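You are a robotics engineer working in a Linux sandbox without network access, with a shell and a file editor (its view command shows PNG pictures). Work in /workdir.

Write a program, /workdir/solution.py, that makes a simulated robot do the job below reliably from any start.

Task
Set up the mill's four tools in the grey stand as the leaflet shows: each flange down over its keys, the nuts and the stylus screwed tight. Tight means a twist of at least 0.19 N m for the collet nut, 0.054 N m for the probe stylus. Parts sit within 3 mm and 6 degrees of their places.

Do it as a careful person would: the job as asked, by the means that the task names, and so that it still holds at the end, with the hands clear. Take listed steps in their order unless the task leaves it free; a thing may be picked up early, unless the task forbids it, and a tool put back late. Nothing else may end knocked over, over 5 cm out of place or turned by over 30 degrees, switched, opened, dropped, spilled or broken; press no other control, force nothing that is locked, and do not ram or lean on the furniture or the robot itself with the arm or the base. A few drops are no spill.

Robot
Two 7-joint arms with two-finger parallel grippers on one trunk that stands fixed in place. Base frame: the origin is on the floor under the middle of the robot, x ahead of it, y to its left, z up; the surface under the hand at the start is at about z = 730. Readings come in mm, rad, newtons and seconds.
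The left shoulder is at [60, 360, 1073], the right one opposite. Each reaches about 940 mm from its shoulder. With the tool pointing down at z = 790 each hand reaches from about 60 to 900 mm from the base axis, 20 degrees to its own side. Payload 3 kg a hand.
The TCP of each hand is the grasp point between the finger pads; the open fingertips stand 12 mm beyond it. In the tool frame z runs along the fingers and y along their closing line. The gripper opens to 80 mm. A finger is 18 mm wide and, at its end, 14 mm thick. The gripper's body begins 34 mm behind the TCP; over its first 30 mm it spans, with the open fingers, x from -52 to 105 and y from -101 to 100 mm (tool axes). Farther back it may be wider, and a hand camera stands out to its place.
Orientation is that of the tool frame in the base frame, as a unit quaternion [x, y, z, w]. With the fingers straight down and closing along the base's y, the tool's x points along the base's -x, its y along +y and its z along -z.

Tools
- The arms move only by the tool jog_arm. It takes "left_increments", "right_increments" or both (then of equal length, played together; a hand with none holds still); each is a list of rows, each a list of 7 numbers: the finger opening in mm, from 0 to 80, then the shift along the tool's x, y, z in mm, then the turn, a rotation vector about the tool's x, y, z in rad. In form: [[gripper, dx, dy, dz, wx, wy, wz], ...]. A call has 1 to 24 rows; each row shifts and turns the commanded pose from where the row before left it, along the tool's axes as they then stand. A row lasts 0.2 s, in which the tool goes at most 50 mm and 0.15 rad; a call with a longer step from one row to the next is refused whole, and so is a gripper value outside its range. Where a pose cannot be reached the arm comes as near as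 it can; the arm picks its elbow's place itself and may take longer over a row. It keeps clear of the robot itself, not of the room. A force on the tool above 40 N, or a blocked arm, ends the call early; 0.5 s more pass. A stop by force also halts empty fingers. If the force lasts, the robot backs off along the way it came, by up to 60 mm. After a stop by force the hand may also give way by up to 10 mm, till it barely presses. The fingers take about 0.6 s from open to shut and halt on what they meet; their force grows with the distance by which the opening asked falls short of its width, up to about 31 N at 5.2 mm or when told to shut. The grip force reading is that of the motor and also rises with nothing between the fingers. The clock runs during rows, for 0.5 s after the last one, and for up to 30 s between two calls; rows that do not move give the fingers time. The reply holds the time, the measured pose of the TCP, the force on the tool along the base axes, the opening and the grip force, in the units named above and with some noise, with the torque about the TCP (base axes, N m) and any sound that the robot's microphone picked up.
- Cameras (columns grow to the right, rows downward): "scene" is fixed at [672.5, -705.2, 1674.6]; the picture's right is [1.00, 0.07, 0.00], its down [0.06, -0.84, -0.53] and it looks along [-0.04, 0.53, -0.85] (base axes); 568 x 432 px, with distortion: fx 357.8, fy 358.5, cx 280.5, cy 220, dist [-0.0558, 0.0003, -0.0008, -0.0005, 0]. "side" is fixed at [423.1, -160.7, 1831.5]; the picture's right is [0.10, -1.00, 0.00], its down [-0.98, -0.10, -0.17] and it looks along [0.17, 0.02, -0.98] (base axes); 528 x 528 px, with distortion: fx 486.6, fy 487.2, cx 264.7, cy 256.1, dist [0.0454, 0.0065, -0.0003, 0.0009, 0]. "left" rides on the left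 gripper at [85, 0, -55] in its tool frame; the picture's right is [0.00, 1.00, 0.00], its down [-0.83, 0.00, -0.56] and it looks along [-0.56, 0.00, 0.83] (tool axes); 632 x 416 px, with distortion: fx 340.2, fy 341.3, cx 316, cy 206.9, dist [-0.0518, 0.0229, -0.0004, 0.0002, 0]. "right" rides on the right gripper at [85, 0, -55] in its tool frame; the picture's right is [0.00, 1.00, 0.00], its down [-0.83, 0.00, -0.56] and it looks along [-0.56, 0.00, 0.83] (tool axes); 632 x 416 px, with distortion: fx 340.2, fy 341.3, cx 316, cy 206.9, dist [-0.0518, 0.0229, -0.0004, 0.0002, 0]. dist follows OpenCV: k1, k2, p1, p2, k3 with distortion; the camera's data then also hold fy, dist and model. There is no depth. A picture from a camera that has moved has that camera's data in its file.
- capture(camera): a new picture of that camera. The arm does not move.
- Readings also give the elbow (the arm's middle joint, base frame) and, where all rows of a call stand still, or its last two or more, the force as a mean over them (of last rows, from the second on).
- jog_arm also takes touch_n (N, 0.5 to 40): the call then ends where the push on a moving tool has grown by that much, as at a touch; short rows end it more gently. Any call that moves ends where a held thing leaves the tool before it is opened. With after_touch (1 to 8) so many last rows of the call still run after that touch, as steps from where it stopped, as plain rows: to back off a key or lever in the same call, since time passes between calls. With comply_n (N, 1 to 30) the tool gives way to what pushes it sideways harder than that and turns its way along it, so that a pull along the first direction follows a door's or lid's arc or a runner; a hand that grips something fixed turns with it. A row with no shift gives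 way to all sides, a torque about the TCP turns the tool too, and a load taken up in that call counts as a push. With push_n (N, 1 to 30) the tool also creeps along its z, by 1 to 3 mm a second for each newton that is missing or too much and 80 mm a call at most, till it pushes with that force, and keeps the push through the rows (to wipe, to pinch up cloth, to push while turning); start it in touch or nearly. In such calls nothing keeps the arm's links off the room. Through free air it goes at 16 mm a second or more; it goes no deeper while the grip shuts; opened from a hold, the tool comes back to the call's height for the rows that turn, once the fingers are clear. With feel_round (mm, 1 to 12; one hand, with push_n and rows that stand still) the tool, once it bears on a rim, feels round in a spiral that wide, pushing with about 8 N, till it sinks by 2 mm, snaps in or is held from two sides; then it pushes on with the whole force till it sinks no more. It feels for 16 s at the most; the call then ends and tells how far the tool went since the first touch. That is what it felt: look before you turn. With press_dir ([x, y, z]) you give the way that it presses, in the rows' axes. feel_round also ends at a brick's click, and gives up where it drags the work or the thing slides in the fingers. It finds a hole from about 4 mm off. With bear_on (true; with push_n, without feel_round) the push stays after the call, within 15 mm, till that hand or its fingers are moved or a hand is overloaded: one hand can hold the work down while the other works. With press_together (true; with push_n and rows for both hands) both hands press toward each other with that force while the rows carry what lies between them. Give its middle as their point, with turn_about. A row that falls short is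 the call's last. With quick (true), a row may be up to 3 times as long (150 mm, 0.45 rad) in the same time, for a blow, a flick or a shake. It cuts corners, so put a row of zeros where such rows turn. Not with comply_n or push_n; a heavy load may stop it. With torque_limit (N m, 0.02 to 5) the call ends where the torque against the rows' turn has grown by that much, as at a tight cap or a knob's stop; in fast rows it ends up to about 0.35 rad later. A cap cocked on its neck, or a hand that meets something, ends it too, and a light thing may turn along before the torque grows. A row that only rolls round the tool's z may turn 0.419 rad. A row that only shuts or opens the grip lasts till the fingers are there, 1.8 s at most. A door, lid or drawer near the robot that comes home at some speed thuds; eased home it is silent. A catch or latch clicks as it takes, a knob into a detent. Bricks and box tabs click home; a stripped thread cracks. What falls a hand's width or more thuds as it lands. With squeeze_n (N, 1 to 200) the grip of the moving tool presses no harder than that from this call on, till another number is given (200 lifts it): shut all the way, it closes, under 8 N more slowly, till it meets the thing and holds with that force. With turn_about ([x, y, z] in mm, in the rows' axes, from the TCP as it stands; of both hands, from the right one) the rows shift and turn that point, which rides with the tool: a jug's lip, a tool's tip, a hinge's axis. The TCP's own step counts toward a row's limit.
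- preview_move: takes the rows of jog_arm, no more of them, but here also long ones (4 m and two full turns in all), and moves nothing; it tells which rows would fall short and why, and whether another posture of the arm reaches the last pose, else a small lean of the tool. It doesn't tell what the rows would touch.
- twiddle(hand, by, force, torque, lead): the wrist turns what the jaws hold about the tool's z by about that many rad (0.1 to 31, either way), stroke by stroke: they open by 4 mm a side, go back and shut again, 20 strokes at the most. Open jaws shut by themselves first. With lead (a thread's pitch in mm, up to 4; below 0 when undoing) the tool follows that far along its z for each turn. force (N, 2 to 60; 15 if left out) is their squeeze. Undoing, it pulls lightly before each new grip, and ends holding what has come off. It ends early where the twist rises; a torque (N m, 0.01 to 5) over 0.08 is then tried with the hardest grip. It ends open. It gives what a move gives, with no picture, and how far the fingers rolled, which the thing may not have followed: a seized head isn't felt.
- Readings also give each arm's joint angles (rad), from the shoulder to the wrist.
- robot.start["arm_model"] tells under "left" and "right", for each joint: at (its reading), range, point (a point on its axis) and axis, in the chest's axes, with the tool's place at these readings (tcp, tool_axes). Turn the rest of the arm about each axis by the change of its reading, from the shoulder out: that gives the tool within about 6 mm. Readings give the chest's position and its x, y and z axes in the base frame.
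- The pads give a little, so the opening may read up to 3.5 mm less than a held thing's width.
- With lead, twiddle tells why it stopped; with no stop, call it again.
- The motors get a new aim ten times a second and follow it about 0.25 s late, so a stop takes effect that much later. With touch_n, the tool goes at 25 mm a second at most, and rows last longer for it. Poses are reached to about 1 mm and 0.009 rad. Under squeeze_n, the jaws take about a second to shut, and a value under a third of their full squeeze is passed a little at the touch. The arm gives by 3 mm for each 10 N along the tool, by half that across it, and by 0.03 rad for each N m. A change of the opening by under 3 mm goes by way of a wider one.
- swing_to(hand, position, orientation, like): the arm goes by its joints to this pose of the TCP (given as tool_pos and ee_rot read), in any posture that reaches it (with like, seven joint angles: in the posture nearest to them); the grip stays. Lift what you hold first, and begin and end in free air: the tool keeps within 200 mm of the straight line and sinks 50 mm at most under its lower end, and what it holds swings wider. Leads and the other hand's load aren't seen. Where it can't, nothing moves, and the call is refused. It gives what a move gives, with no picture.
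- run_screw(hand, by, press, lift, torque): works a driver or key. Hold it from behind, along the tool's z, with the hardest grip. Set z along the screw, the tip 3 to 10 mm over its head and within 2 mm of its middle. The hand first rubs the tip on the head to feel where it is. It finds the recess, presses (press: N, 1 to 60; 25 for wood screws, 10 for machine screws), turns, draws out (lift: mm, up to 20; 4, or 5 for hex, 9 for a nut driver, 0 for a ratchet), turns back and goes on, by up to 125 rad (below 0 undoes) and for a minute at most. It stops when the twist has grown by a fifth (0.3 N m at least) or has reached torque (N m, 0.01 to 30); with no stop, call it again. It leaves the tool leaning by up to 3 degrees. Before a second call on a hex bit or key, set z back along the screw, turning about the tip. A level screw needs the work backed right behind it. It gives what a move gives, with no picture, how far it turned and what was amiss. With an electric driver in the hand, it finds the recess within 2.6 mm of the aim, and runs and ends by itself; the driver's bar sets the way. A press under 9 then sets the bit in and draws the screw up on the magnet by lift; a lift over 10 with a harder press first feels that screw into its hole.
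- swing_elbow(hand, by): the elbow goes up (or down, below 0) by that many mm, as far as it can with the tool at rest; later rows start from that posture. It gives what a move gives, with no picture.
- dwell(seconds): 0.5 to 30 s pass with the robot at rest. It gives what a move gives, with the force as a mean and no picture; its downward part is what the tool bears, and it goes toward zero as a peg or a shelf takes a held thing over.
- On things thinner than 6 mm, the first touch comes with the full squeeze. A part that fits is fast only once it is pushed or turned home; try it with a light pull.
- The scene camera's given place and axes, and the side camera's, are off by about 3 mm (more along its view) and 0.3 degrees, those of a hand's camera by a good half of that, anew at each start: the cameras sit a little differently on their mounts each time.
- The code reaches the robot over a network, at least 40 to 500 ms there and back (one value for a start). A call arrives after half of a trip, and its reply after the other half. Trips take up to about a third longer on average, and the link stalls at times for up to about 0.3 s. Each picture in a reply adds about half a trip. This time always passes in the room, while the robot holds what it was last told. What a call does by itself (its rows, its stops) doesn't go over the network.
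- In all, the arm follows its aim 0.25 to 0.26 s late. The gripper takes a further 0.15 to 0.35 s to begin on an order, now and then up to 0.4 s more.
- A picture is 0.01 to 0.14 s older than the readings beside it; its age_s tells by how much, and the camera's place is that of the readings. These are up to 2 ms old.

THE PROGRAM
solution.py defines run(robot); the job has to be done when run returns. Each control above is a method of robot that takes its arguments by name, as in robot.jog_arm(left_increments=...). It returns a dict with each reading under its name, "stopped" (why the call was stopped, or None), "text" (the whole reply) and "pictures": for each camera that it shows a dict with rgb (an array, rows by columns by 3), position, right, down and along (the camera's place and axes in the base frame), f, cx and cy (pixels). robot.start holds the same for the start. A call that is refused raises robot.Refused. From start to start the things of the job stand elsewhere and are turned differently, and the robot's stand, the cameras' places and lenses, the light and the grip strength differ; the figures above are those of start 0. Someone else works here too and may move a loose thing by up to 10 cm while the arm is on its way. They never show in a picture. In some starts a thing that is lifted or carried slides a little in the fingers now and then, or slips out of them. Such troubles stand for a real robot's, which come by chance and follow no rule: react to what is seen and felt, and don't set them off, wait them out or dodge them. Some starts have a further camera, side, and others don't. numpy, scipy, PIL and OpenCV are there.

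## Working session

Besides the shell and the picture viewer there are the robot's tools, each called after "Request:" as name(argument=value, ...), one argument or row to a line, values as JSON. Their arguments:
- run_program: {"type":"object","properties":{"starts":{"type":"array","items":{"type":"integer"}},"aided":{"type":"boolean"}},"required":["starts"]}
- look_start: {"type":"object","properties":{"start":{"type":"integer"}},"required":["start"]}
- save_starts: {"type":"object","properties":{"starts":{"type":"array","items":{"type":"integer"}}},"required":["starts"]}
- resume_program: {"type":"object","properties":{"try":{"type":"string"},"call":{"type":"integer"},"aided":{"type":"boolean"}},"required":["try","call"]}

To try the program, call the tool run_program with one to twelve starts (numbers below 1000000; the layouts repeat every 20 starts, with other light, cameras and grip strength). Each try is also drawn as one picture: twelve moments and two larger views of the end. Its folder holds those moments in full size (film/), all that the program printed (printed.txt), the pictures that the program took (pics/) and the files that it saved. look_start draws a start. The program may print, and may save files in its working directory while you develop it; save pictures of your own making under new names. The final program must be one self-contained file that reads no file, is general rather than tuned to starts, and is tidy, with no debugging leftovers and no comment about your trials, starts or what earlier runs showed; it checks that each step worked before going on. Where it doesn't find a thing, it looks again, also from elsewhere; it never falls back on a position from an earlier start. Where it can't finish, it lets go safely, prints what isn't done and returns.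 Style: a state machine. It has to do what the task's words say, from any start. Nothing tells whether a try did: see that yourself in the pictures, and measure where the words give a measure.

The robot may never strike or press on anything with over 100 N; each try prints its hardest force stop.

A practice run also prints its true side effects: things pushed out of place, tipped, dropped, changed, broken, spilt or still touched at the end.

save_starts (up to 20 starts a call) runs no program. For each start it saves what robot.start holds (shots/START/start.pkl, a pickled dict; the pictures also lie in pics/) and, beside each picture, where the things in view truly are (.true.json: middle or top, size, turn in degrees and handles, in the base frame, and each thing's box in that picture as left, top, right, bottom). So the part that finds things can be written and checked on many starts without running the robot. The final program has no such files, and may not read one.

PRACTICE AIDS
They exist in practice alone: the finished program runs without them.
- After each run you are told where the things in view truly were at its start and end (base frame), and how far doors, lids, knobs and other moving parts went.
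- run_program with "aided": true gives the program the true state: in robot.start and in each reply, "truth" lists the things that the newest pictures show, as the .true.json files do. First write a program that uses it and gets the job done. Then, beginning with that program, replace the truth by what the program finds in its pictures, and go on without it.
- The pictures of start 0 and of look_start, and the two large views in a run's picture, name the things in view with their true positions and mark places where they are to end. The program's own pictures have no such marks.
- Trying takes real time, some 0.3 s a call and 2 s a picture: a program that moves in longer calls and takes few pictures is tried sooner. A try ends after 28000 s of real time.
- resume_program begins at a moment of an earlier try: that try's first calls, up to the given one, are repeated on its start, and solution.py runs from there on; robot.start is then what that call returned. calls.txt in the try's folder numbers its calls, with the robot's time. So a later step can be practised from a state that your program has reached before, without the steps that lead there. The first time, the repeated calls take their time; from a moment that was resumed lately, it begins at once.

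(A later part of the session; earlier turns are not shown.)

```bash
cd /workdir && cat src/h_job.py
```

```text
# ---------------------------------------------------------------- the state machine

SURE, LIKELY = 0.45, 0.31      # scores of a sighting
ATTEMPTS = 16                  # at one step of the leaflet
PROBES = [np.zeros(3)] + [radius * heading(angle) for radius, count in ((1.2, 6), (2.4, 10), (3.6, 14))
                          for angle in np.arange(count) * 360.0 / count]


class Job:
    """Each state does one thing, checks it, and returns the next state."""

    def __init__(self, robot):
        self.robot, self.arm, self.camera, self.world = robot, Arm(robot, "right"), Camera(), World()
        self.steps, self.undone = list(LEAFLET), []
        self.references, self.leads = [], []
        self.part = self.grip = self.hold = self.landing = self.resting_pose = None
        self.attempts = 0

    def run(self):
        state = self.survey
        while state:
            try:
                state = state()
            except (Trouble, self.robot.Refused) as trouble:
                print(f"Trouble in {state.__name__}{f' ({self.part.kind.name})' if self.part else ''}: {trouble}")
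                state = self.finish if state == self.give_up or not self.part else self.recover

    # ---- moving and looking

    @property
    def load(self):
        return self.hold.skin(self.part.solid) if self.arm.holding else None

    def surroundings(self, margin):
        """The relief of everything that is not in the hand."""
        return self.world.relief(without=self.part if self.arm.holding else None).widened(margin)

    def travel(self, *goals):
        """Goes to the last pose by way of the others, as low as is safe."""
        arm, poses = self.arm, [self.arm.pose]
        for corner in route(arm.pose, goals, self.surroundings(12), arm.opening if arm.holding else arm.grip, self.load):
            if np.linalg.norm(corner.place - poses[-1].place) > 0.01 or corner[1:] != poses[-1][1:]:
                poses += between(poses[-1], corner, 30 if arm.holding else 45)
        arm.move(poses[1:])

    def lower(self, pose, slack):
        """Brings the open hand down to the pose, gently, and at most `slack` mm short of it."""
        arm = self.arm
        above = self.surroundings(12).above(pose, arm.grip, 3)
        self.travel(above.raised(15))
        if not arm.feel(above, 6):
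            arm.settle()
            arm.feel(pose, 6, stride=4)
        if arm.frame.place[2] > pose.place[2] + slack:
            raise Trouble("the fingers met something")

    def take(self, width):
        self.arm.shut(width)
        if not -4 < self.arm.opening - width < 1.5:
            self.arm.holding = False
            raise Trouble("the fingers did not close on it")

    def let_go(self, opening):
        """Opens the fingers, and rises until they have room to open fully."""
        arm = self.arm
        arm.open(opening)
        self.hold = None
        arm.move(between(arm.pose, self.surroundings(12).above(arm.pose.raised(10), 80, 10), 25))
        arm.grip = 80.0

    def look_from(self, pose):
        self.travel(pose)
        return self.arm.look(self.camera)

    def inspect(self, point, radius, distance=155):
        """Two close pictures of a thing, from different sides."""
        poses = viewpoints(point, radius, self.world.relief(), self.arm.pose.yaw, distance)
        return [self.look_from(pose) for pose in poses]

    # ---- getting to know the bench

    def survey(self):
        left, world = Arm(self.robot, "left"), self.world
        left.move(between(left.pose, Pose(np.array([450.0, 480.0, 1100.0]), 0.0, 0.0), 45))
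        for spots in (((600, -480), (600, -180), (590, 90)), ((480, 150), (480, -200), (480, -650), (720, -350))):
            for x, y in spots:
                pose = Pose(np.array([x, y, 1100.0]), 0.0, -20.0)
                self.arm.move(between(self.arm.pose, pose, 45))
                self.references.append((pose, self.arm.look(self.camera)))
            views = [view for _, view in self.references]
            self.camera.balance(views)
            self.camera.align(views)
            if all([find_fixture(fixture, views, world.bench) for fixture in (world.stand, world.rack, world.tray)]):
                world.stand.face(views)
                return self.calibrate
        raise Trouble("the stand, the rack or the tray was not found")

    def calibrate(self):
        """Feels the height of the stand, then fits the stand and the camera's mount to pictures from all sides."""
        arm, world, stand = self.arm, self.world, self.world.stand
        spot = Pose(to_base(stand.frame, np.array([0, -28, 12])), bearing(stand.frame.axes[1]), 0.0)
        arm.grip = 0.0
        arm.move(between(arm.pose, spot.raised(200), 45) + between(spot.raised(200), spot.raised(25), 45))
        if not arm.feel(spot.raised(-20), 4, stride=2.5):
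            raise Trouble("the stand's top was not felt")
        world.rest_on(arm.frame.place[2] - 12.4 - stand.height)
        arm.grip = 80.0
        views = [view for _, view in self.references]
        views += [self.look_from(viewpoint(stand.frame.place, yaw, 195)) for yaw in steps(*yaw_range(spot.place), 100)]
        self.camera.align(views)
        fit = fit_edges(stand.outline, stand.frame, views, (5, 5, 0, 0, 0, 0.05), (3, 3, 3, 0.01, 0.01, 0.01),
                        (8, 6, 4, 3, 2, 2, 1.5, 1.5))
        if fit.support < 0.6:
            raise Trouble("the stand does not look as it should")
        stand.frame, self.camera.mount = fit.frame, fit.mount
        for fixture in (world.rack, world.tray):
            find_fixture(fixture, views, world.bench)
        return self.take_stock

    def take_stock(self):
        """Notes the parts that stand in the rack and the tray."""
        world = self.world
        for yaw in (60.0, -15.0):
            pose = viewpoint(world.tray.frame.place + 20 * UP, yaw, 240, -10.0)
            self.references.append((pose, self.look_from(pose)))
        for kind in sorted({part.kind for part in world.parts}, key=lambda kind: (-kind.solid.radius, kind.name)):
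            found = self.at_home(kind, [view for _, view in self.references])
            for part in (part for part in world.parts if part.kind is kind):
                for sighting in found:
                    if part.foot is None and sighting.score > LIKELY and not world.taken(sighting, part):
                        part.seen_as(sighting)
        return self.choose

    def at_home(self, kind, views):
        """Sightings of such a part standing in its rack or tray, in pictures taken from the reference poses."""
        fixture = self.world.home(kind)
        spans = [steps(-half, half, 2.5) for half in fixture.half - 8]
        centres = to_base(fixture.frame, grid(*spans, [kind.solid.length / 2 - kind.sink]))
        return sightings(kind.solid, centres, UP, kind.sink - 1, views[:-2] if kind in HOLDERS else views[-2:], STANDING, 8)

    # ---- finding the next part

    def choose(self):
        if not self.steps:
            return self.finish
        kind, pocket = self.steps.pop(0)
        goal = self.world.stand.pocket(pocket)
        self.part = min((part for part in self.world.parts if part.kind is kind and part.pocket is None),
                        key=lambda part: np.inf if part.foot is None else np.linalg.norm(part.foot - goal))
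        self.part.pocket, self.attempts, self.leads = pocket, 0, []
        return self.search if self.part.foot is None else self.locate

    def examine(self, heights):
        """Looks for the part where it is thought to be: upright and this much higher, or in any attitude nearby."""
        part, solid, world = self.part, self.part.solid, self.world
        views = self.inspect(part.middle, solid.radius)
        found = []
        if tilt(part.axis) < 10:
            centres = part.foot + grid(steps(-10, 10, 2), steps(-10, 10, 2), np.array(heights) + solid.length / 2)
            found = sightings(solid, centres, UP, part.floor, views, LOOSE, 3)
        found = [sighting for sighting in found if not world.taken(sighting, part)]
        if not found or found[0].score < SURE:
            for reach in (15, 45):
                spots = world.surface(part.middle + grid(steps(-reach, reach, 1), steps(-reach, reach, 1), [0]))
                found += [sighting._replace(score=0.85 * sighting.score)
                          for sighting in hunt(solid, spots, views, 4, 400 * reach) if not world.taken(sighting, part)]
        best = max(found, key=lambda sighting: sighting.score, default=None)
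        if best is None or best.score < LIKELY:
            return False
        part.seen_as(self.refined(best, views))
        part.slot = slot_bearing(part.foot, views) if part.kind in HOLDERS and tilt(part.axis) < 6 else None
        return True

    def refined(self, sighting, views):
        """The sighting with its attitude set straight, where it is all but upright or lying flat."""
        kind, solid = self.part.kind, self.part.solid
        foot, axis = sighting.foot, sighting.axis
        middle = foot + axis * solid.length / 2
        if tilt(axis) < 2.5:
            rest = self.world.surface(foot)[2] - kind.sink * (sighting.floor > 0)
            if abs(foot[2] - rest) < 2:
                return polish(solid, np.r_[middle[:2], rest], UP, sighting.floor, views, STANDING)
            return polish(solid, middle - UP * solid.length / 2, UP, sighting.floor, views, UPRIGHT)
        rest = self.world.surface(middle)[2] + solid.radius
        if abs(axis[2]) < 0.08 and abs(middle[2] - rest) < 4:
            axis = unit(axis * [1, 1, 0])
            centres = np.r_[middle[:2], rest] + grid([0], steps(-3, 3, 1), steps(-8, 8, 1)) @ frame_along(axis, UP)
            sighting = (sightings(solid, centres, axis, -1, views, LYING, 2) + [sighting])[0]
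        if kind in CUTTERS and sighting.floor < 0 and not fluted_end_up(solid, sighting, views):
            return sighting._replace(foot=sighting.foot + sighting.axis * solid.length, axis=-sighting.axis)
        return sighting

    def locate(self):
        while not self.examine([0]):
            if not self.leads:
                return self.search
            self.part.seen_as(self.leads.pop(0))
        self.leads = []
        return self.judge

    def search(self):
        """Takes the survey's pictures again, and hunts for the part wherever they have changed."""
        part, world = self.part, self.world
        self.attempts += 3
        if self.attempts > ATTEMPTS:
            return self.give_up
        part.foot = None
        pairs = [(self.look_from(pose), earlier) for pose, earlier in self.references]
        spots = np.concatenate([world.news(view, earlier, part.solid.radius) for view, earlier in pairs])
        tiles, found = np.rint(spots / 50) @ [1, 100, 10000], self.at_home(part.kind, [view for view, _ in pairs])
        for tile in np.unique(tiles):
            here = spots[tiles == tile]
            middle = here.mean(0)
            views = sorted((view for view, _ in pairs if view.read(view.clear, view.project(middle))),
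                           key=lambda view: np.linalg.norm(view.eye - middle))[:3]
            if len(here) > 5 and views:
                found += hunt(part.solid, here, views, 2, 4000)
        self.leads = []
        for sighting in sorted(found, key=lambda sighting: -sighting.score):
            if not world.taken(sighting, part) and len(self.leads) < 5 and all(
                    np.linalg.norm(sighting.foot - lead.foot) > 30 for lead in self.leads):
                self.leads.append(sighting)
        if not self.leads:
            return self.search
        part.seen_as(self.leads.pop(0))
        return self.locate

    def judge(self):
        """Decides from the part's pose what is left to do with it."""
        part, kind = self.part, self.part.kind
        offset = part.foot - self.world.centre(part.pocket)
        centred = np.linalg.norm(offset[:2]) < 2.5 and tilt(part.axis) < 4
        if centred and abs(offset[2] - kind.seat) < 2 and (part.tight or not kind.twist):
            part.placed = True
            return self.choose
        self.attempts += 1
        if self.attempts > ATTEMPTS:
            return self.give_up
        return self.screw if kind.twist and centred and offset[2] < kind.touch + 1.5 else self.grasp

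    # ---- bringing it to its place

    def plan_grip(self):
        """A grip from which the part can go to its place; failing that, one from which it can be laid handier."""
        part, world = self.part, self.world
        relief, others = world.relief(), world.relief(without=part).widened(2)
        centre, keys = world.centre(part.pocket), bearing(world.stand.frame.axes[0])
        reliefs, unreachable = {margin: relief.widened(margin) for margin in (7, 4, 1.5)}, set()
        for aside, leaning, margin in itertools.product((False, True), (False, True), reliefs):
            for grip in grips(part, reliefs[margin], margin, leaning):
                attitude = (aside, round(grip.pose.yaw / 25), round(grip.pose.pitch))
                if attitude in unreachable:
                    continue
                plan = None if aside else landing(others, part.kind, grip.hold, centre, keys, grip.opening)
                goal = (laying(others, world, part, grip.hold, grip.opening) if aside else
                        plan and grip.hold.pose(centre + part.kind.mouth * UP, plan.yaw))
                if goal:
                    if self.arm.can_reach(grip.pose.raised(60), grip.pose, grip.pose.raised(60), goal):
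                        return grip, plan, goal if aside else grip.pose
                    unreachable.add(attitude)
        raise Trouble("there is no room to grip it")

    def grasp(self):
        self.grip, self.landing, self.resting_pose = self.plan_grip()
        self.arm.grip = self.grip.opening
        self.lower(self.grip.pose, 3)
        self.take(self.grip.width)
        self.hold = Hold.of(self.arm.frame, self.part.foot, self.part.axis, self.grip.hold.slot)
        return self.lift

    def lift(self):
        arm = self.arm
        if arm.feel(self.surroundings(3).above(arm.pose.raised(8), arm.opening, 8, self.load), 22):
            arm.holding = False
            raise Trouble("it is stuck")
        return self.carry if self.landing else self.set_down

    def carry(self):
        """Takes the part along the front of the stand, and then over its pocket."""
        world, here = self.world, self.arm.pose
        centre = world.centre(self.part.pocket)
        over = self.surroundings(12).above(self.hold.pose(centre, self.landing.yaw), self.arm.opening, 18, self.load)
        square = bearing(world.stand.frame.axes[1])
        lane = [self.hold.pose(world.lane(point), square) for point in (here.place, centre)]
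        self.travel(*lane * int(np.linalg.norm((here.place - centre)[:2]) > 60), over)
        return self.insert

    def check_hold(self):
        """Measures how far the part has slid along its axis."""
        solid, view = self.part.solid, self.arm.look(self.camera)
        axis = self.hold.axis @ view.hand.axes
        centres = to_base(view.hand, self.hold.foot) + axis * (solid.length / 2 + steps(-16, 4, 0.5))[:, None]
        for sighting in sightings(solid, centres, axis, -1, [view], HELD, 2)[:1]:
            slide = (sighting.foot - to_base(view.hand, self.hold.foot)) @ axis
            if sighting.score > LIKELY and abs(slide) > 2:
                self.hold = self.hold._replace(foot=self.hold.foot + slide * self.hold.axis)

    def height(self):
        """How high the held part's foot is over the stand."""
        return to_base(self.arm.frame, self.hold.foot)[2] - self.world.stand.frame.place[2]

    def insert(self):
        """Lowers the part into its place, feeling round for the opening if it lands on the rim."""
        arm, kind, yaw = self.arm, self.part.kind, self.landing.yaw
        centre = self.world.centre(self.part.pocket)
        self.check_hold()
        arm.feel(self.hold.pose(centre + (kind.mouth + 4) * UP, yaw), 5)
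        arm.settle()
        for shift in PROBES:
            foot = centre + shift + (kind.touch + self.landing.short - 5) * UP
            goal = Pose(foot - self.hold.foot @ arm.frame.axes, yaw, self.hold.pitch)
            arm.move([goal.raised(arm.pose.place[2] - goal.place[2])])
            arm.feel(goal, 4 + 2 * (kind in HOLDERS), stride=3.5)
            if self.height() > kind.touch + self.landing.short + 4 and not shift.any():
                self.check_hold()
            if self.entered(centre + shift):
                break
            arm.move(between(arm.pose, arm.pose.raised(4), 10))
        else:
            raise Trouble("it does not go in")
        self.part.seen_as(Sighting(0.0, centre + kind.touch * UP, UP, kind.hidden - 1))
        if kind.twist:
            return self.screw
        self.let_go(self.grip.opening)
        return self.verify

    def entered(self, centre):
        """Works the part home from where it has touched. False if it stands on the rim instead."""
        arm, kind = self.arm, self.part.kind
        if kind.twist and self.height() < kind.mouth + 2.5:
            self.turn_pressing(max(self.landing.last_yaw, self.landing.yaw - 120), 8, 2.5)
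            if self.height() < kind.mouth - 2 or arm.feel(arm.pose.raised(3), 4, stride=1.5):
                return True
            arm.move(between(arm.pose, self.hold.pose(centre + (kind.mouth + 2) * UP, self.landing.yaw), 10))
        for swing in (-4, 4, 0) if kind in HOLDERS and self.hold.slot is not None else ():
            if kind.seat + 2.5 < self.height() < kind.seat + 12:
                self.turn_pressing(self.landing.yaw + swing, 0.9, 5)
        return self.height() < kind.mouth - 6 and not kind.twist

    def turn_pressing(self, yaw, pace, force):
        """Turns the held part round its axis while pressing it down."""
        arm = self.arm
        foot = to_base(arm.aim, self.hold.foot)
        arm.play([self.hold.pose(foot, turn) for turn in steps(arm.pose.yaw, yaw, pace)[1:]], about=self.hold.foot,
                 push_n=force, press_dir=[float(value) for value in -self.hold.axis])

    def set_down(self):
        """Puts the part where it was taken from, or on a free spot."""
        arm, part, pose = self.arm, self.part, self.resting_pose
        self.travel(self.surroundings(3).above(pose, arm.opening, 15, self.load))
        arm.feel(pose.raised(-1), 4)
        if pose is not self.grip.pose:
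            part.seen_as(Sighting(0.0, to_base(pose, self.hold.foot), self.hold.axis @ pose.axes, -1))
        self.let_go(self.grip.opening)
        return self.locate

    # ---- screwing

    def plan_strokes(self):
        part, kind = self.part, self.part.kind
        foot = self.world.centre(part.pocket) + kind.seat * UP
        relief = self.world.relief(without=part).widened(2)
        for hold in screwing_holds(kind):
            for allowed in (1, 3.5, 6):
                plan = sweep(relief, hold, foot, kind.width + 11, allowed)
                if plan and self.arm.can_reach(hold.pose(foot, plan.yaw), hold.pose(foot, plan.last_yaw)):
                    return hold, foot + plan.short * UP, plan
        raise Trouble("there is no room to turn it")

    def screw(self):
        """Turns the part stroke by stroke until it is tight."""
        arm, part, kind = self.arm, self.part, self.part.kind
        hold, foot, plan = self.plan_strokes()
        start, opening = hold.pose(foot, plan.yaw), kind.width + 11
        about, pace = (hold.foot, 8) if hold.pitch else (None, 17)
        arm.open(opening)
        self.hold = None
        self.lower(start, 2)
        for _ in range(math.ceil(7 * 360 / (plan.yaw - plan.last_yaw))):
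            arm.settle()
            arm.move([start])
            self.take(kind.width)
            stroke = [hold.pose(foot, yaw) for yaw in steps(plan.yaw, plan.last_yaw, pace)[1:]]
            if arm.play(stroke, about, torque_limit=max(0.1, kind.twist)):
                part.tight = self.tighten(hold, foot, plan.last_yaw)
            if part.tight:
                part.foot = foot - plan.short * UP
                self.let_go(opening)
                return self.verify
            arm.open(opening)
            arm.move([hold.pose(foot, yaw) for yaw in steps(arm.pose.yaw, plan.yaw, pace)])
        raise Trouble("it does not get tight")

    def tighten(self, hold, foot, last_yaw):
        """Turns on in small steps. True once the part has twice borne a third more twist than is asked."""
        arm, wanted, borne = self.arm, 1.35 * self.part.kind.twist, 0
        for yaw in np.arange(arm.pose.yaw - 3, max(last_yaw, arm.pose.yaw - 65), -3):
            arm.move([hold.pose(foot, yaw)])
            borne += arm.reading("ft_torque")[2] > 0.7 * wanted and arm.twist() > wanted
            if borne == 2 or arm.reading("ft_torque")[2] > 2 * wanted + 0.05:
                return True
        return False

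    # ---- checking, and ending

    def verify(self):
        return self.judge if self.examine(np.arange(-2, 13, 2)) else self.search

    def recover(self):
        arm, part = self.arm, self.part
        self.attempts += 1
        if self.attempts > ATTEMPTS:
            return self.give_up
        if arm.holding and self.hold:
            return self.set_down
        next_state = self.search if part.foot is None else self.locate
        if self.hold and np.linalg.norm((to_base(arm.frame, self.hold.foot) - part.foot)[:2]) > 50:
            centre = self.world.centre(part.pocket)
            part.seen_as(Sighting(0.0, centre + part.kind.touch * UP, UP, part.kind.hidden - 1))
            next_state = self.verify if np.linalg.norm((arm.frame.place - centre)[:2]) < 50 else self.search
        self.let_go(max(arm.grip, arm.opening + 10))
        return next_state

    def give_up(self):
        """Leaves this step, and those that build on it, undone."""
        pocket = self.part.pocket
        self.undone += [(self.part.kind, pocket)] + [step for step in self.steps if step[1] == pocket]
        self.steps = [step for step in self.steps if step[1] != pocket]
        if self.arm.holding and self.hold:
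            self.arm.feel(self.arm.pose.raised(-250), 4)
        self.let_go(self.arm.opening + 10)
        return self.choose

    def finish(self):
        arm = self.arm
        arm.open(max(arm.grip, arm.opening + 8))
        arm.play(between(arm.pose, arm.pose.raised(max(10.0, self.world.bench + 300 - arm.pose.place[2])), 30))
        for kind, pocket in self.undone + self.steps:
            print(f"Not done: the {kind.name} of pocket {pocket + 1}")
        return None


def run(robot):
    Job(robot).run()
```

```bash
cd /workdir && cat debug.py build.py lab.py ed.py show.sh brief.sh mont.py; ls runs exp; cat exp/m1.py; cat mock.py | head -120
```

```text
# ======== debug
import json as _json, pickle as _pickle, time as _time, traceback as _tb
np.set_printoptions(suppress=True, linewidth=220, precision=1)
_LOG=[];_CALLS=[];_PICS=[]
_NAMES={'chuck':'chuck','probe':'touch probe','red collet':'large','green collet':'medium','blue collet':'small','end mill':'end mill','chamfer mill':'chamfer','drill':'drill','nut':'nut','stylus':'stylus'}
def _log(*a):
    _LOG.append(' '.join(str(x) for x in a))
class _Proxy:
    def __init__(s,r): s._r=r;s.start=r.start;s.Refused=r.Refused;s.clock=0;s.truth=[];s.n=0;s.last=r.start
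    def __getattr__(s,name):
        f=getattr(s._r,name)
        def call(**k):
            try: r=f(**k)
            except s._r.Refused as e:
                _log('   REFUSED',name,e);_CALLS.append((name,k,str(e)));raise
            s.n+=1
            c=dict(r);c['pictures']={n:{a:b for a,b in p.items() if a!='rgb'} for n,p in (r.get('pictures') or {}).items()}
            _CALLS.append((name,k,c));s.clock=r.get('clock',s.clock)
            if 'right_tool_pos' in r: s.last=r
            if name=='capture':
                s.truth=r.get('truth') or []
                _PICS.append(dict(name=str(len(_PICS)),tool=list(map(float,s.last['right_tool_pos'])),rot=list(map(float,s.last['right_ee_rot'])),opening=s.last['right_opening'],truth=s.truth))
                _log('   %6.1f #%d picture %d'%(s.clock,s.n,len(_PICS)-1))
            elif name=='preview_move':
                if 'fall short' in r['text']: _log('   preview',r['text'][:200].replace('\n',' | '))
            elif 'left_increments' not in k:
                ex=[l[:110] for l in r['text'].split('\n') if not l.startswith(('clock','left_','right_','chest','left joints','right joints','stops so far','truth'))]
                A=Rotation.from_quat(r['right_ee_rot']).as_matrix().T
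                _log('   %6.1f #%d'%(s.clock,s.n),len(k.get('right_increments',[])),{a:b for a,b in k.items() if a not in('right_increments','turn_about','press_dir')} or '',np.array(r['right_tool_pos']),'yaw %.0f p %.0f'%(bearing(A[1])-90,math.degrees(math.atan2(-A[0,2],-A[2,2]))),'F',r['right_force'],'Tz',r['right_ft_torque'][2],'op',r['right_opening'],'j7',r['right_joint angles'][6],ex or '')
            return r
        return call
def _wrap(name,after=None):
    f=getattr(Job,name)
    @functools.wraps(f)
    def g(s,*a,**k):
        if not after: _log('%6.1f #%d STATE'%(s.robot.clock,s.robot.n),name,s.part and (s.part.kind.name,s.part.pocket),'att',s.attempts)
        if name in('choose','locate','grasp','search','screw') and not s.arm.holding: _snap(s,name)
        t=_time.process_time()
        try: r=f(s,*a,**k)
        except Exception as e:
            if not after: _log('  TROUBLE',repr(e))
            raise
        if after: after(s,r,*a)
        if _time.process_time()-t>5: _log('  cpu',name,round(_time.process_time()-t,1))
        return r
    setattr(Job,name,g)
_SNAPS=[];_REFS=[]
def _plain(v):
    return (type(v).__name__,[_plain(x) for x in v]) if isinstance(v,tuple) and hasattr(v,'_fields') else ('',v)
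def _unplain(v): return globals()[v[0]](*[_unplain(x) for x in v[1]]) if v[0] else v[1]
def _snap(s,name):
    W=s.world
    if not _REFS: _REFS.extend((tuple(p),{k:_plain(x) for k,x in vars(v).items() if k not in('camera','cache')}) for p,v in s.references)
    _SNAPS.append(_pickle.dumps(dict(state=name,clock=s.robot.clock,camera=vars(s.camera),bench=W.bench,fx=[tuple(f.frame) for f in(W.stand,W.rack,W.tray)],
        parts=[{k:v for k,v in vars(p).items() if k not in('kind','solid')} for p in W.parts],steps=[LEAFLET.index(x) for x in s.steps],
        part=s.part and W.parts.index(s.part),leads=[tuple(l) for l in s.leads],arm=(_plain(s.arm.aim),s.arm.yaw,s.arm.grip))))
def _restore(s,path,clock,state=None):
    refs,snaps=_pickle.load(open(path+'/snaps.pkl','rb'));snaps=[_pickle.loads(x) for x in snaps]
    d=[x for x in snaps if abs(x['clock']-clock)<0.06 and state in(None,x['state'])][0];W=s.world
    vars(s.camera).update(d['camera']);W.bench=d['bench']
    for f,x in zip((W.stand,W.rack,W.tray),d['fx']): f.frame=Frame(*x)
    for p,x in zip(W.parts,d['parts']): vars(p).update(x)
    s.steps=[LEAFLET[i] for i in d['steps']];s.part=None if d['part'] is None else W.parts[d['part']];s.leads=[Sighting(*l) for l in d['leads']]
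    s.arm.aim,s.arm.yaw,s.arm.grip=_unplain(d['arm'][0]),*d['arm'][1:]
    for p,x in refs:
        v=View.__new__(View);vars(v).update({k:_unplain(y) for k,y in x.items()});v.camera=s.camera;v.cache={};s.references.append((Pose(*p),v))
    return getattr(s,d['state'])
def _true(s,c):
    T=[x for x in s.robot.truth if _NAMES[s.part.kind.name] in x['name']]
    if not T: return ''
    x=min(T,key=lambda x:np.linalg.norm(np.array(x['centre'])-c));return 'TRUE %s yaw %s tilt %s z %s'%(x['centre'],x['yaw'],x['tilt'],x['foot_top_z'])
def _seen(s,r,*a):
    p=s.part;c=p.at(p.solid.length/2);_log('  SEEN',r,'centre',c,'foot z %.1f tilt %.1f bearing %.0f'%(p.foot[2],tilt(p.axis),bearing(p.axis)),'slot',p.slot,_true(s,c))
def _held(s,r):
    f=to_base(s.arm.frame,s.hold.foot);c=f+s.hold.axis@s.arm.frame.axes*s.part.solid.length/2;_log('  HELD',s.hold.foot,'pitch %.1f'%s.hold.pitch,'foot',f,'centre',c,_true(s,c))
for _n in 'survey calibrate take_stock choose locate search judge grasp lift carry insert set_down screw verify recover give_up finish nudge'.split():
    if hasattr(Job,_n): _wrap(_n)
_wrap('examine',_seen);_wrap('check_hold',_held)
_wrap('refined',lambda s,r,a,v:_log('  refined score %.2f -> %.2f'%(a.score,r.score),a.foot,'tilt %.1f'%tilt(a.axis),'floor',a.floor))
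_wrap('plan_grip',lambda s,r:_log('  GRIP',r[0].pose,'op',r[0].opening,'merit %.1f'%r[0].merit,'hold',r[0].hold,r[1],'' if r[1] else r[2]))
_wrap('plan_strokes',lambda s,r:_log('  STROKES',r))
_wrap('entered',lambda s,r,c:_log('  entered',r,c,'height %.1f'%s.height()))
_wrap('calibrate',lambda s,r:_log('  CAL bench %.1f'%s.world.bench,[f.frame.place for f in s.world.fixtures],s.camera.mount*[1,1,1,1e3,1e3,1e3],s.camera.offset))
_wrap('take_stock',lambda s,r:_log('  STOCK',[(p.kind.name,p.foot) for p in s.world.parts]))
_wrap('search',lambda s,r:_log('  LEADS',s.part.foot,[(round(l.score,2),l.foot) for l in s.leads]))
def run(robot):
    P=_Proxy(robot);J=Job(P)
    try: _MAIN(J)
    except Exception: _log(_tb.format_exc());print(_tb.format_exc())
    finally:
        print('clock',P.clock,'calls',P.n,'pictures',len(_PICS))
        open('log.txt','w').write('\n'.join(_LOG)+'\n');_json.dump(_PICS,open('log.json','w'))
        _pickle.dump((_REFS,_SNAPS),open('snaps.pkl','wb'))
        _pickle.dump(({k:v for k,v in robot.start.items() if k!='pictures'},_CALLS),open('calls.pkl','wb'))
def _MAIN(J): J.run()
import glob,sys
s=open('/workdir/src/0_doc.txt').read()+''.join(open(f).read() for f in sorted(glob.glob('/workdir/src/[a-z]_*.py')))
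for f in sys.argv[1:]: s+=open(f).read()
compile(s,'solution.py','exec');open('/workdir/solution.py','w').write(s);print(s.count('\n'),'lines')
import glob,json,cv2,numpy as np,data
from mont import mont
np.set_printoptions(suppress=True,linewidth=220,precision=2)
for f in sorted(glob.glob('/workdir/src/[a-z]_*.py')): exec(compile(open(f).read(),f,'exec'))
def mkview(run,name,cam):
    e=data.get(run,name);op=e['opening']
    v=View(data.pic(e),cam,Frame(np.array(e['tool']),Rotation.from_quat(e['rot']).as_matrix().T),op);v.e=e;v.name=name
    return v
def draw(v,pts,s=3,crop=None,col=(0,0,255),im=None):
    if im is None:
        im=np.ascontiguousarray(v.rgb[:,:,::-1]).copy();im[v.clear==0]//=2
        im=cv2.resize(im,None,fx=s,fy=s,interpolation=cv2.INTER_CUBIC)
    uv=v.project(pts)
    for u,w in (uv+0.5)*s-0.5: cv2.circle(im,(int(u*16),int(w*16)),12,col,-1,cv2.LINE_AA,4)
    if crop:
        c=((uv.min(0)+uv.max(0))/2*s).astype(int);im=cv2.copyMakeBorder(im,crop,crop,crop,crop,0)
        c=np.clip(c,0,[632*s,416*s])+crop;im=im[c[1]-crop:c[1]+crop,c[0]-crop:c[0]+crop]
    return np.ascontiguousarray(im[::-1,::-1])
def sub(path,a,b):
    path='/workdir/src/'+path if not path.startswith('/') else path
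    s=open(path).read(); assert s.count(a)==1,(path,a,s.count(a)); open(path,'w').write(s.replace(a,b))
def cut(path,start,end,new):
    path='/workdir/src/'+path
    s=open(path).read(); assert s.count(start)==1,(path,start,s.count(start)); i=s.index(start); j=s.index(end,i+len(start)) if end else len(s)
    open(path,'w').write(s[:i]+new+s[j:])
#!/bin/bash
# show.sh run pattern n [width] : n lines from the first match on
grep -m1 -B${5:-2} -A$3 -- "$2" runs/$1/log.txt | sed 's/np.float64//g; s/array//g; s/\(\.[0-9]\)[0-9]\{3,\}/\1/g; s/(right hand): //; s/the force on the tool changed by as much as was asked.*/TOUCH/' | cut -c1-${4:-210}
#!/bin/bash
# brief.sh run from_clock to_clock
awk -v a=$2 -v b=$3 '{ if ($2 ~ /^#/) t=$1+0; if (t>=a && t<=b) print }' runs/$1/log.txt | grep -v 'STATE judge\|STATE choose\|picture' | sed 's/np.float64//g; s/array//g; s/\(\.[0-9]\)[0-9]\{3,\}/\1/g; s/(right hand): //; s/the force on the tool changed by as much as was asked.*/TOUCH/; s/ \+/ /g' | grep -v -E "${5:-^ [0-9.]+ #[0-9]+ [0-9]+ [^a-z]*(touch_n[^a-z]*)?yaw.*j7 [-0-9.]+ $}" | cut -c1-${4:-260}
import sys, cv2, numpy as np
def mont(files, cols, out, scale=1.0, labels=None):
    ims=[cv2.imread(f) if isinstance(f,str) else f for f in files]
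    ims=[cv2.resize(i,None,fx=scale,fy=scale,interpolation=cv2.INTER_CUBIC if scale>1 else cv2.INTER_AREA) for i in ims]
    h=max(i.shape[0] for i in ims); w=max(i.shape[1] for i in ims)
    rows=(len(ims)+cols-1)//cols
    M=np.zeros((rows*h,cols*w,3),np.uint8)
    for k,i in enumerate(ims):
        r,c=divmod(k,cols); M[r*h:r*h+i.shape[0],c*w:c*w+i.shape[1]]=i
        if labels: cv2.putText(M,str(labels[k]),(c*w+4,r*h+16),cv2.FONT_HERSHEY_SIMPLEX,0.5,(0,255,255),1)
    cv2.imwrite(out,M)
import pickle
def P(run,name): return pickle.load(open(f'runs/{run}/{name}.pkl','rb'))
def I(run,name,rot=True):
    im=P(run,name)['rgb'][:,:,::-1]
    return np.ascontiguousarray(im[::-1,::-1] if rot else im)
exp:
b2.py
base.py
e1.py
e11.py
e2.py
e3.py
e4.py
e5.py
e6.py
e7.py
e8.py
e9.py
m1.py
p1.py

runs:
002_start6
003_start0
004_start0
005_start0
006_start0
007_start0
008_start0
009_start11
009_start6
010_start0
011_start1
011_start2
011_start3
011_start4
011_start5
011_start7
012_start1
012_start10
012_start12
012_start13
012_start7
012_start8
012_start9
013_start4
013_start7
014_start4
014_start7
015_start0
016_start1
016_start10
016_start11
016_start12
016_start13
016_start2
016_start3
016_start5
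016_start8
016_start9
def _MAIN(J):
    arm=J.arm
    J.survey()
    for name,xy,top,ops in (('bench',(560,-250),730,(0,20,80)),('tray',(637,-480),754,(0,)),('stand',(642,-190),822,(0,)),('rack',(600,132),822,())):
        for op in ops:
            arm.grip=float(op)
            spot=Pose(np.r_[xy,top+12.0],0.0 if name!='tray' else 90.0,0.0)
            if name=='tray': spot=Pose(np.r_[525,-483,top+12.0],0.0,0.0)
            arm.move(between(arm.pose,arm.pose._replace(place=np.r_[arm.pose.place[:2],1000]),45)+between(arm.pose._replace(place=np.r_[arm.pose.place[:2],1000]),spot._replace(place=np.r_[spot.place[:2],1000]),45))
            arm.move(between(arm.pose,spot.raised(20),45))
            for k in range(2):
                t=arm.feel(spot.raised(-8),4+4*k,stride=2.5)
                print(name,op,t,arm.frame.place,'tip',round(arm.frame.place[2]-top,2),arm.reading('force'))
                arm.move(between(arm.pose,arm.pose.raised(6),10))
    arm.move(between(arm.pose,arm.pose.raised(150),45))
    for rows in ([[80.0]+[0.0]*6],[[40.0]+[0.0]*6,[30.0]+[0.0]*6,[0.0]*7],[[80.0]+[0.0]*6],[[g,0,0,0.01,0,0,0] for g in (60.,50.,40.,30.,20.)]):
        c=J.robot.clock;arm.jog(rows);print(len(rows),'rows',J.robot.clock-c,arm.opening)
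"""kinematic mock: shakes out logic errors, no pictures"""
import sys,time
from lab import *
def world(W):
    W.stand.frame=Frame(np.array([670,-189.8,824.]),frame_along(UP,heading(-90)));W.rack.frame=Frame(np.array([600,132,824.]),frame_along(UP,heading(90)));W.tray.frame=Frame(np.array([604,-512,754.]),frame_along(UP,heading(90)))
    xy=[(559,91),(559,173),(641,91),(641,173),(547,-512),(547,-570),(547,-454),(667,-446),(667,-490),(667,-534),(602,-449),(607,-512),(612,-576),(667,-578)]
    for p,q,s in zip(W.parts,xy,[55,115,150,105]+[None]*10):
        p.foot=np.r_[q,W.home(p.kind).frame.place[2]-p.kind.sink];p.floor=p.kind.sink-1;p.slot=s
class Mock:
    class Refused(Exception): pass
    def __init__(s,verbose=False):
        s.f=Frame(np.array([500,-247,1039.]),Pose(0,0,0).axes);s.op=80;s.clock=0;s.job=None;s.n=0;s.turn=0;s.v=verbose;s.start=s.reply()
    def reply(s,stop=None):
        r=dict(stopped=stop,text=stop or '',clock=s.clock)
        for h in('left','right'): r.update({h+'_tool_pos':s.f.place.copy(),h+'_ee_rot':Rotation.from_matrix(s.f.axes.T).as_quat(),h+'_opening':s.op,h+'_ft_torque':[0,0,0.5*(s.turn>1500)]})
        return r
    def jog_arm(s,right_increments,**k):
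        J=s.job;s.n+=1;s.clock+=0.7;assert 1<=len(right_increments)<=24
        for r in right_increments:
            r=np.array(r,float);assert np.linalg.norm(r[1:4])<=50 and (np.linalg.norm(r[4:])<=0.15 or (not r[1:6].any() and abs(r[6])<=0.419)),r
            s.op=r[0] or (J.part.kind.width if sys._getframe(2).f_code.co_name=='take' and sys._getframe(3).f_code.co_name=='screw' else J.grip.width if s.op>J.grip.width else s.op)
            a=np.array(k.get('turn_about',[0,0,0]));A=turned(r[4:]).T@s.f.axes
            s.f=Frame(to_base(s.f,r[1:4]+a)-a@A,A);s.clock+=max(0.2,np.linalg.norm(r[1:4])/25*('touch_n' in k))
            if 'torque_limit' in k:
                s.turn+=math.degrees(np.linalg.norm(r[4:]))
                if s.turn>1500: return s.reply('torque grew')
            if 'touch_n' in k and J.hold and s.state=='insert':
                d=824+J.part.kind.touch-to_base(s.f,J.hold.foot)[2]
                if d>0: s.f=Frame(s.f.place+d*UP,s.f.axes);s.turn=0;return s.reply('as much as was asked')
        if s.v: print('     ',len(right_increments),s.f.place,k.keys())
        return s.reply()
    def dwell(s,seconds): s.clock+=seconds;return s.reply()
    def preview_move(s,right_increments): assert len(right_increments)<=24;return s.reply()
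def make(verbose=False):
    M=Mock(verbose);J=Job(M);M.job=J;world(J.world);J.arm.look=lambda c:None;J.check_hold=lambda:None
    def examine(h):
        J.inspect(J.part.middle,J.part.solid.radius);return True
    J.examine=examine;return M,J
def go(M,J,show=True):
    st=J.choose
    while st:
        M.state=st.__name__;t=time.time();st=st()
        if show and M.state in('grasp','screw','set_down'): print('%5.0f %3d'%(M.clock,M.n),M.state,J.part.kind.name,J.grip.pose,J.grip.opening,J.landing,'%.1fs'%(time.time()-t),J.plan_strokes()[0].pitch if M.state=='screw' else '',J.plan_strokes()[1:] if M.state=='screw' else '')
if __name__=='__main__':
    M,J=make();t=time.time();go(M,J);print(M.clock,M.n,time.time()-t)
```

```bash
cd /workdir && ls runs/016_start1 runs/016_start1/pics | head -120; grep -n "Trouble\|slipped\|Dropped" runs/016_start*/log.txt | head -60
```

```text
runs/016_start1:
calls.pkl
calls.txt
film
film.png
log.json
log.txt
pics
printed.txt
snaps.pkl
solution.py

runs/016_start1/pics:
000_left.json
000_left.png
000_right.json
000_right.png
000_scene.json
000_scene.png
000_side.json
000_side.png
003_right.json
003_right.png
006_right.json
006_right.png
008_right.json
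008_right.png
014_right.json
014_right.png
016_right.json
016_right.png
019_right.json
019_right.png
021_right.json
021_right.png
024_right.json
024_right.png
026_right.json
026_right.png
029_right.json
029_right.png
031_right.json
031_right.png
042_right.json
042_right.png
047_right.json
047_right.png
051_right.json
051_right.png
054_right.json
054_right.png
056_right.json
056_right.png
059_right.json
059_right.png
069_right.json
069_right.png
079_right.json
079_right.png
082_right.json
082_right.png
084_right.json
084_right.png
086_right.json
086_right.png
101_right.json
101_right.png
104_right.json
104_right.png
106_right.json
106_right.png
108_right.json
108_right.png
111_right.json
111_right.png
113_right.json
113_right.png
115_right.json
115_right.png
158_right.json
158_right.png
160_right.json
160_right.png
171_right.json
171_right.png
179_right.json
179_right.png
182_right.json
182_right.png
184_right.json
184_right.png
186_right.json
186_right.png
196_right.json
196_right.png
203_right.json
203_right.png
205_right.json
205_right.png
208_right.json
208_right.png
210_right.json
210_right.png
220_right.json
220_right.png
227_right.json
227_right.png
229_right.json
229_right.png
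231_right.json
231_right.png
234_right.json
234_right.png
243_right.json
243_right.png
248_right.json
248_right.png
261_right.json
261_right.png
264_right.json
runs/016_start1/log.txt:121:  TROUBLE Dropped('it slipped out of the fingers')
runs/016_start1/log.txt:147:  TROUBLE Trouble('the arm was stopped (blocked)')
runs/016_start1/log.txt:153:  TROUBLE Trouble('the arm was stopped (blocked)')
runs/016_start1/log.txt:159:  TROUBLE Trouble('the arm was stopped (blocked)')
runs/016_start1/log.txt:165:  TROUBLE Trouble('the arm was stopped (blocked)')
runs/016_start1/log.txt:171:  TROUBLE Trouble('the arm was stopped (blocked)')
runs/016_start1/log.txt:177:  TROUBLE Trouble('the arm was stopped (blocked)')
runs/016_start1/log.txt:183:  TROUBLE Trouble('the arm was stopped (blocked)')
runs/016_start1/log.txt:189:  TROUBLE Trouble('the arm was stopped (blocked)')
runs/016_start1/log.txt:195:  TROUBLE Trouble('the arm was stopped (blocked)')
runs/016_start1/log.txt:201:  TROUBLE Trouble('the arm was stopped (blocked)')
runs/016_start1/log.txt:207:  TROUBLE Trouble('the arm was stopped (blocked)')
runs/016_start1/log.txt:213:  TROUBLE Trouble('the arm was stopped (blocked)')
runs/016_start10/log.txt:269:  TROUBLE Dropped('it slipped out of the fingers')
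runs/016_start11/log.txt:414:  TROUBLE Trouble('the fingers did not close on it')
runs/016_start12/log.txt:374:  TROUBLE Trouble('there is no room to grip it')
runs/016_start12/log.txt:387:  TROUBLE Trouble('there is no room to grip it')
runs/016_start12/log.txt:400:  TROUBLE Trouble('there is no room to grip it')
runs/016_start12/log.txt:413:  TROUBLE Trouble('there is no room to grip it')
runs/016_start12/log.txt:426:  TROUBLE Trouble('there is no room to grip it')
runs/016_start12/log.txt:439:  TROUBLE Trouble('there is no room to grip it')
runs/016_start12/log.txt:452:  TROUBLE Trouble('there is no room to grip it')
runs/016_start12/log.txt:465:  TROUBLE Trouble('there is no room to grip it')
runs/016_start12/log.txt:593:  TROUBLE Trouble('the fingers met something')
runs/016_start12/log.txt:692:  TROUBLE Trouble('the fingers met something')
runs/016_start12/log.txt:709:  TROUBLE Trouble('the fingers met something')
runs/016_start12/log.txt:726:  TROUBLE Trouble('the fingers met something')
runs/016_start12/log.txt:743:  TROUBLE Trouble('the fingers met something')
runs/016_start12/log.txt:760:  TROUBLE Trouble('the fingers met something')
runs/016_start12/log.txt:777:  TROUBLE Trouble('the fingers met something')
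runs/016_start12/log.txt:794:  TROUBLE Trouble('the fingers met something')
runs/016_start12/log.txt:811:  TROUBLE Trouble('the fingers met something')
runs/016_start13/log.txt:127:  TROUBLE Dropped('it slipped out of the fingers')
runs/016_start13/log.txt:163:  TROUBLE Trouble('the arm was stopped (blocked)')
runs/016_start13/log.txt:169:  TROUBLE Trouble('the arm was stopped (blocked)')
runs/016_start13/log.txt:175:  TROUBLE Trouble('the arm was stopped (blocked)')
runs/016_start13/log.txt:181:  TROUBLE Trouble('the arm was stopped (blocked)')
runs/016_start13/log.txt:187:  TROUBLE Trouble('the arm was stopped (blocked)')
runs/016_start13/log.txt:193:  TROUBLE Trouble('the arm was stopped (blocked)')
runs/016_start13/log.txt:199:  TROUBLE Trouble('the arm was stopped (blocked)')
runs/016_start13/log.txt:205:  TROUBLE Trouble('the arm was stopped (blocked)')
runs/016_start13/log.txt:211:  TROUBLE Trouble('the arm was stopped (blocked)')
runs/016_start13/log.txt:217:  TROUBLE Trouble('the arm was stopped (blocked)')
runs/016_start13/log.txt:223:  TROUBLE Trouble('the arm was stopped (blocked)')
runs/016_start13/log.txt:229:  TROUBLE Trouble('the arm was stopped (blocked)')
runs/016_start13/log.txt:234:  TROUBLE Trouble('the arm was stopped (blocked)')
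runs/016_start3/log.txt:195:  TROUBLE Dropped('it slipped out of the fingers')
runs/016_start3/log.txt:439:  TROUBLE Dropped('it slipped out of the fingers')
runs/016_start5/log.txt:236:  TROUBLE Dropped('it slipped out of the fingers')
runs/016_start5/log.txt:267:  TROUBLE Trouble('the arm was stopped (blocked)')
runs/016_start5/log.txt:528:  TROUBLE Dropped('it slipped out of the fingers')
runs/016_start5/log.txt:555:  TROUBLE Trouble('there is no room to grip it')
runs/016_start5/log.txt:573:  TROUBLE Trouble('the fingers did not close on it')
runs/016_start5/log.txt:586:  TROUBLE Trouble('there is no room to grip it')
runs/016_start5/log.txt:606:  TROUBLE Trouble('the fingers did not close on it')
runs/016_start5/log.txt:624:  TROUBLE Trouble('the fingers did not close on it')
runs/016_start5/log.txt:637:  TROUBLE Trouble('there is no room to grip it')
```

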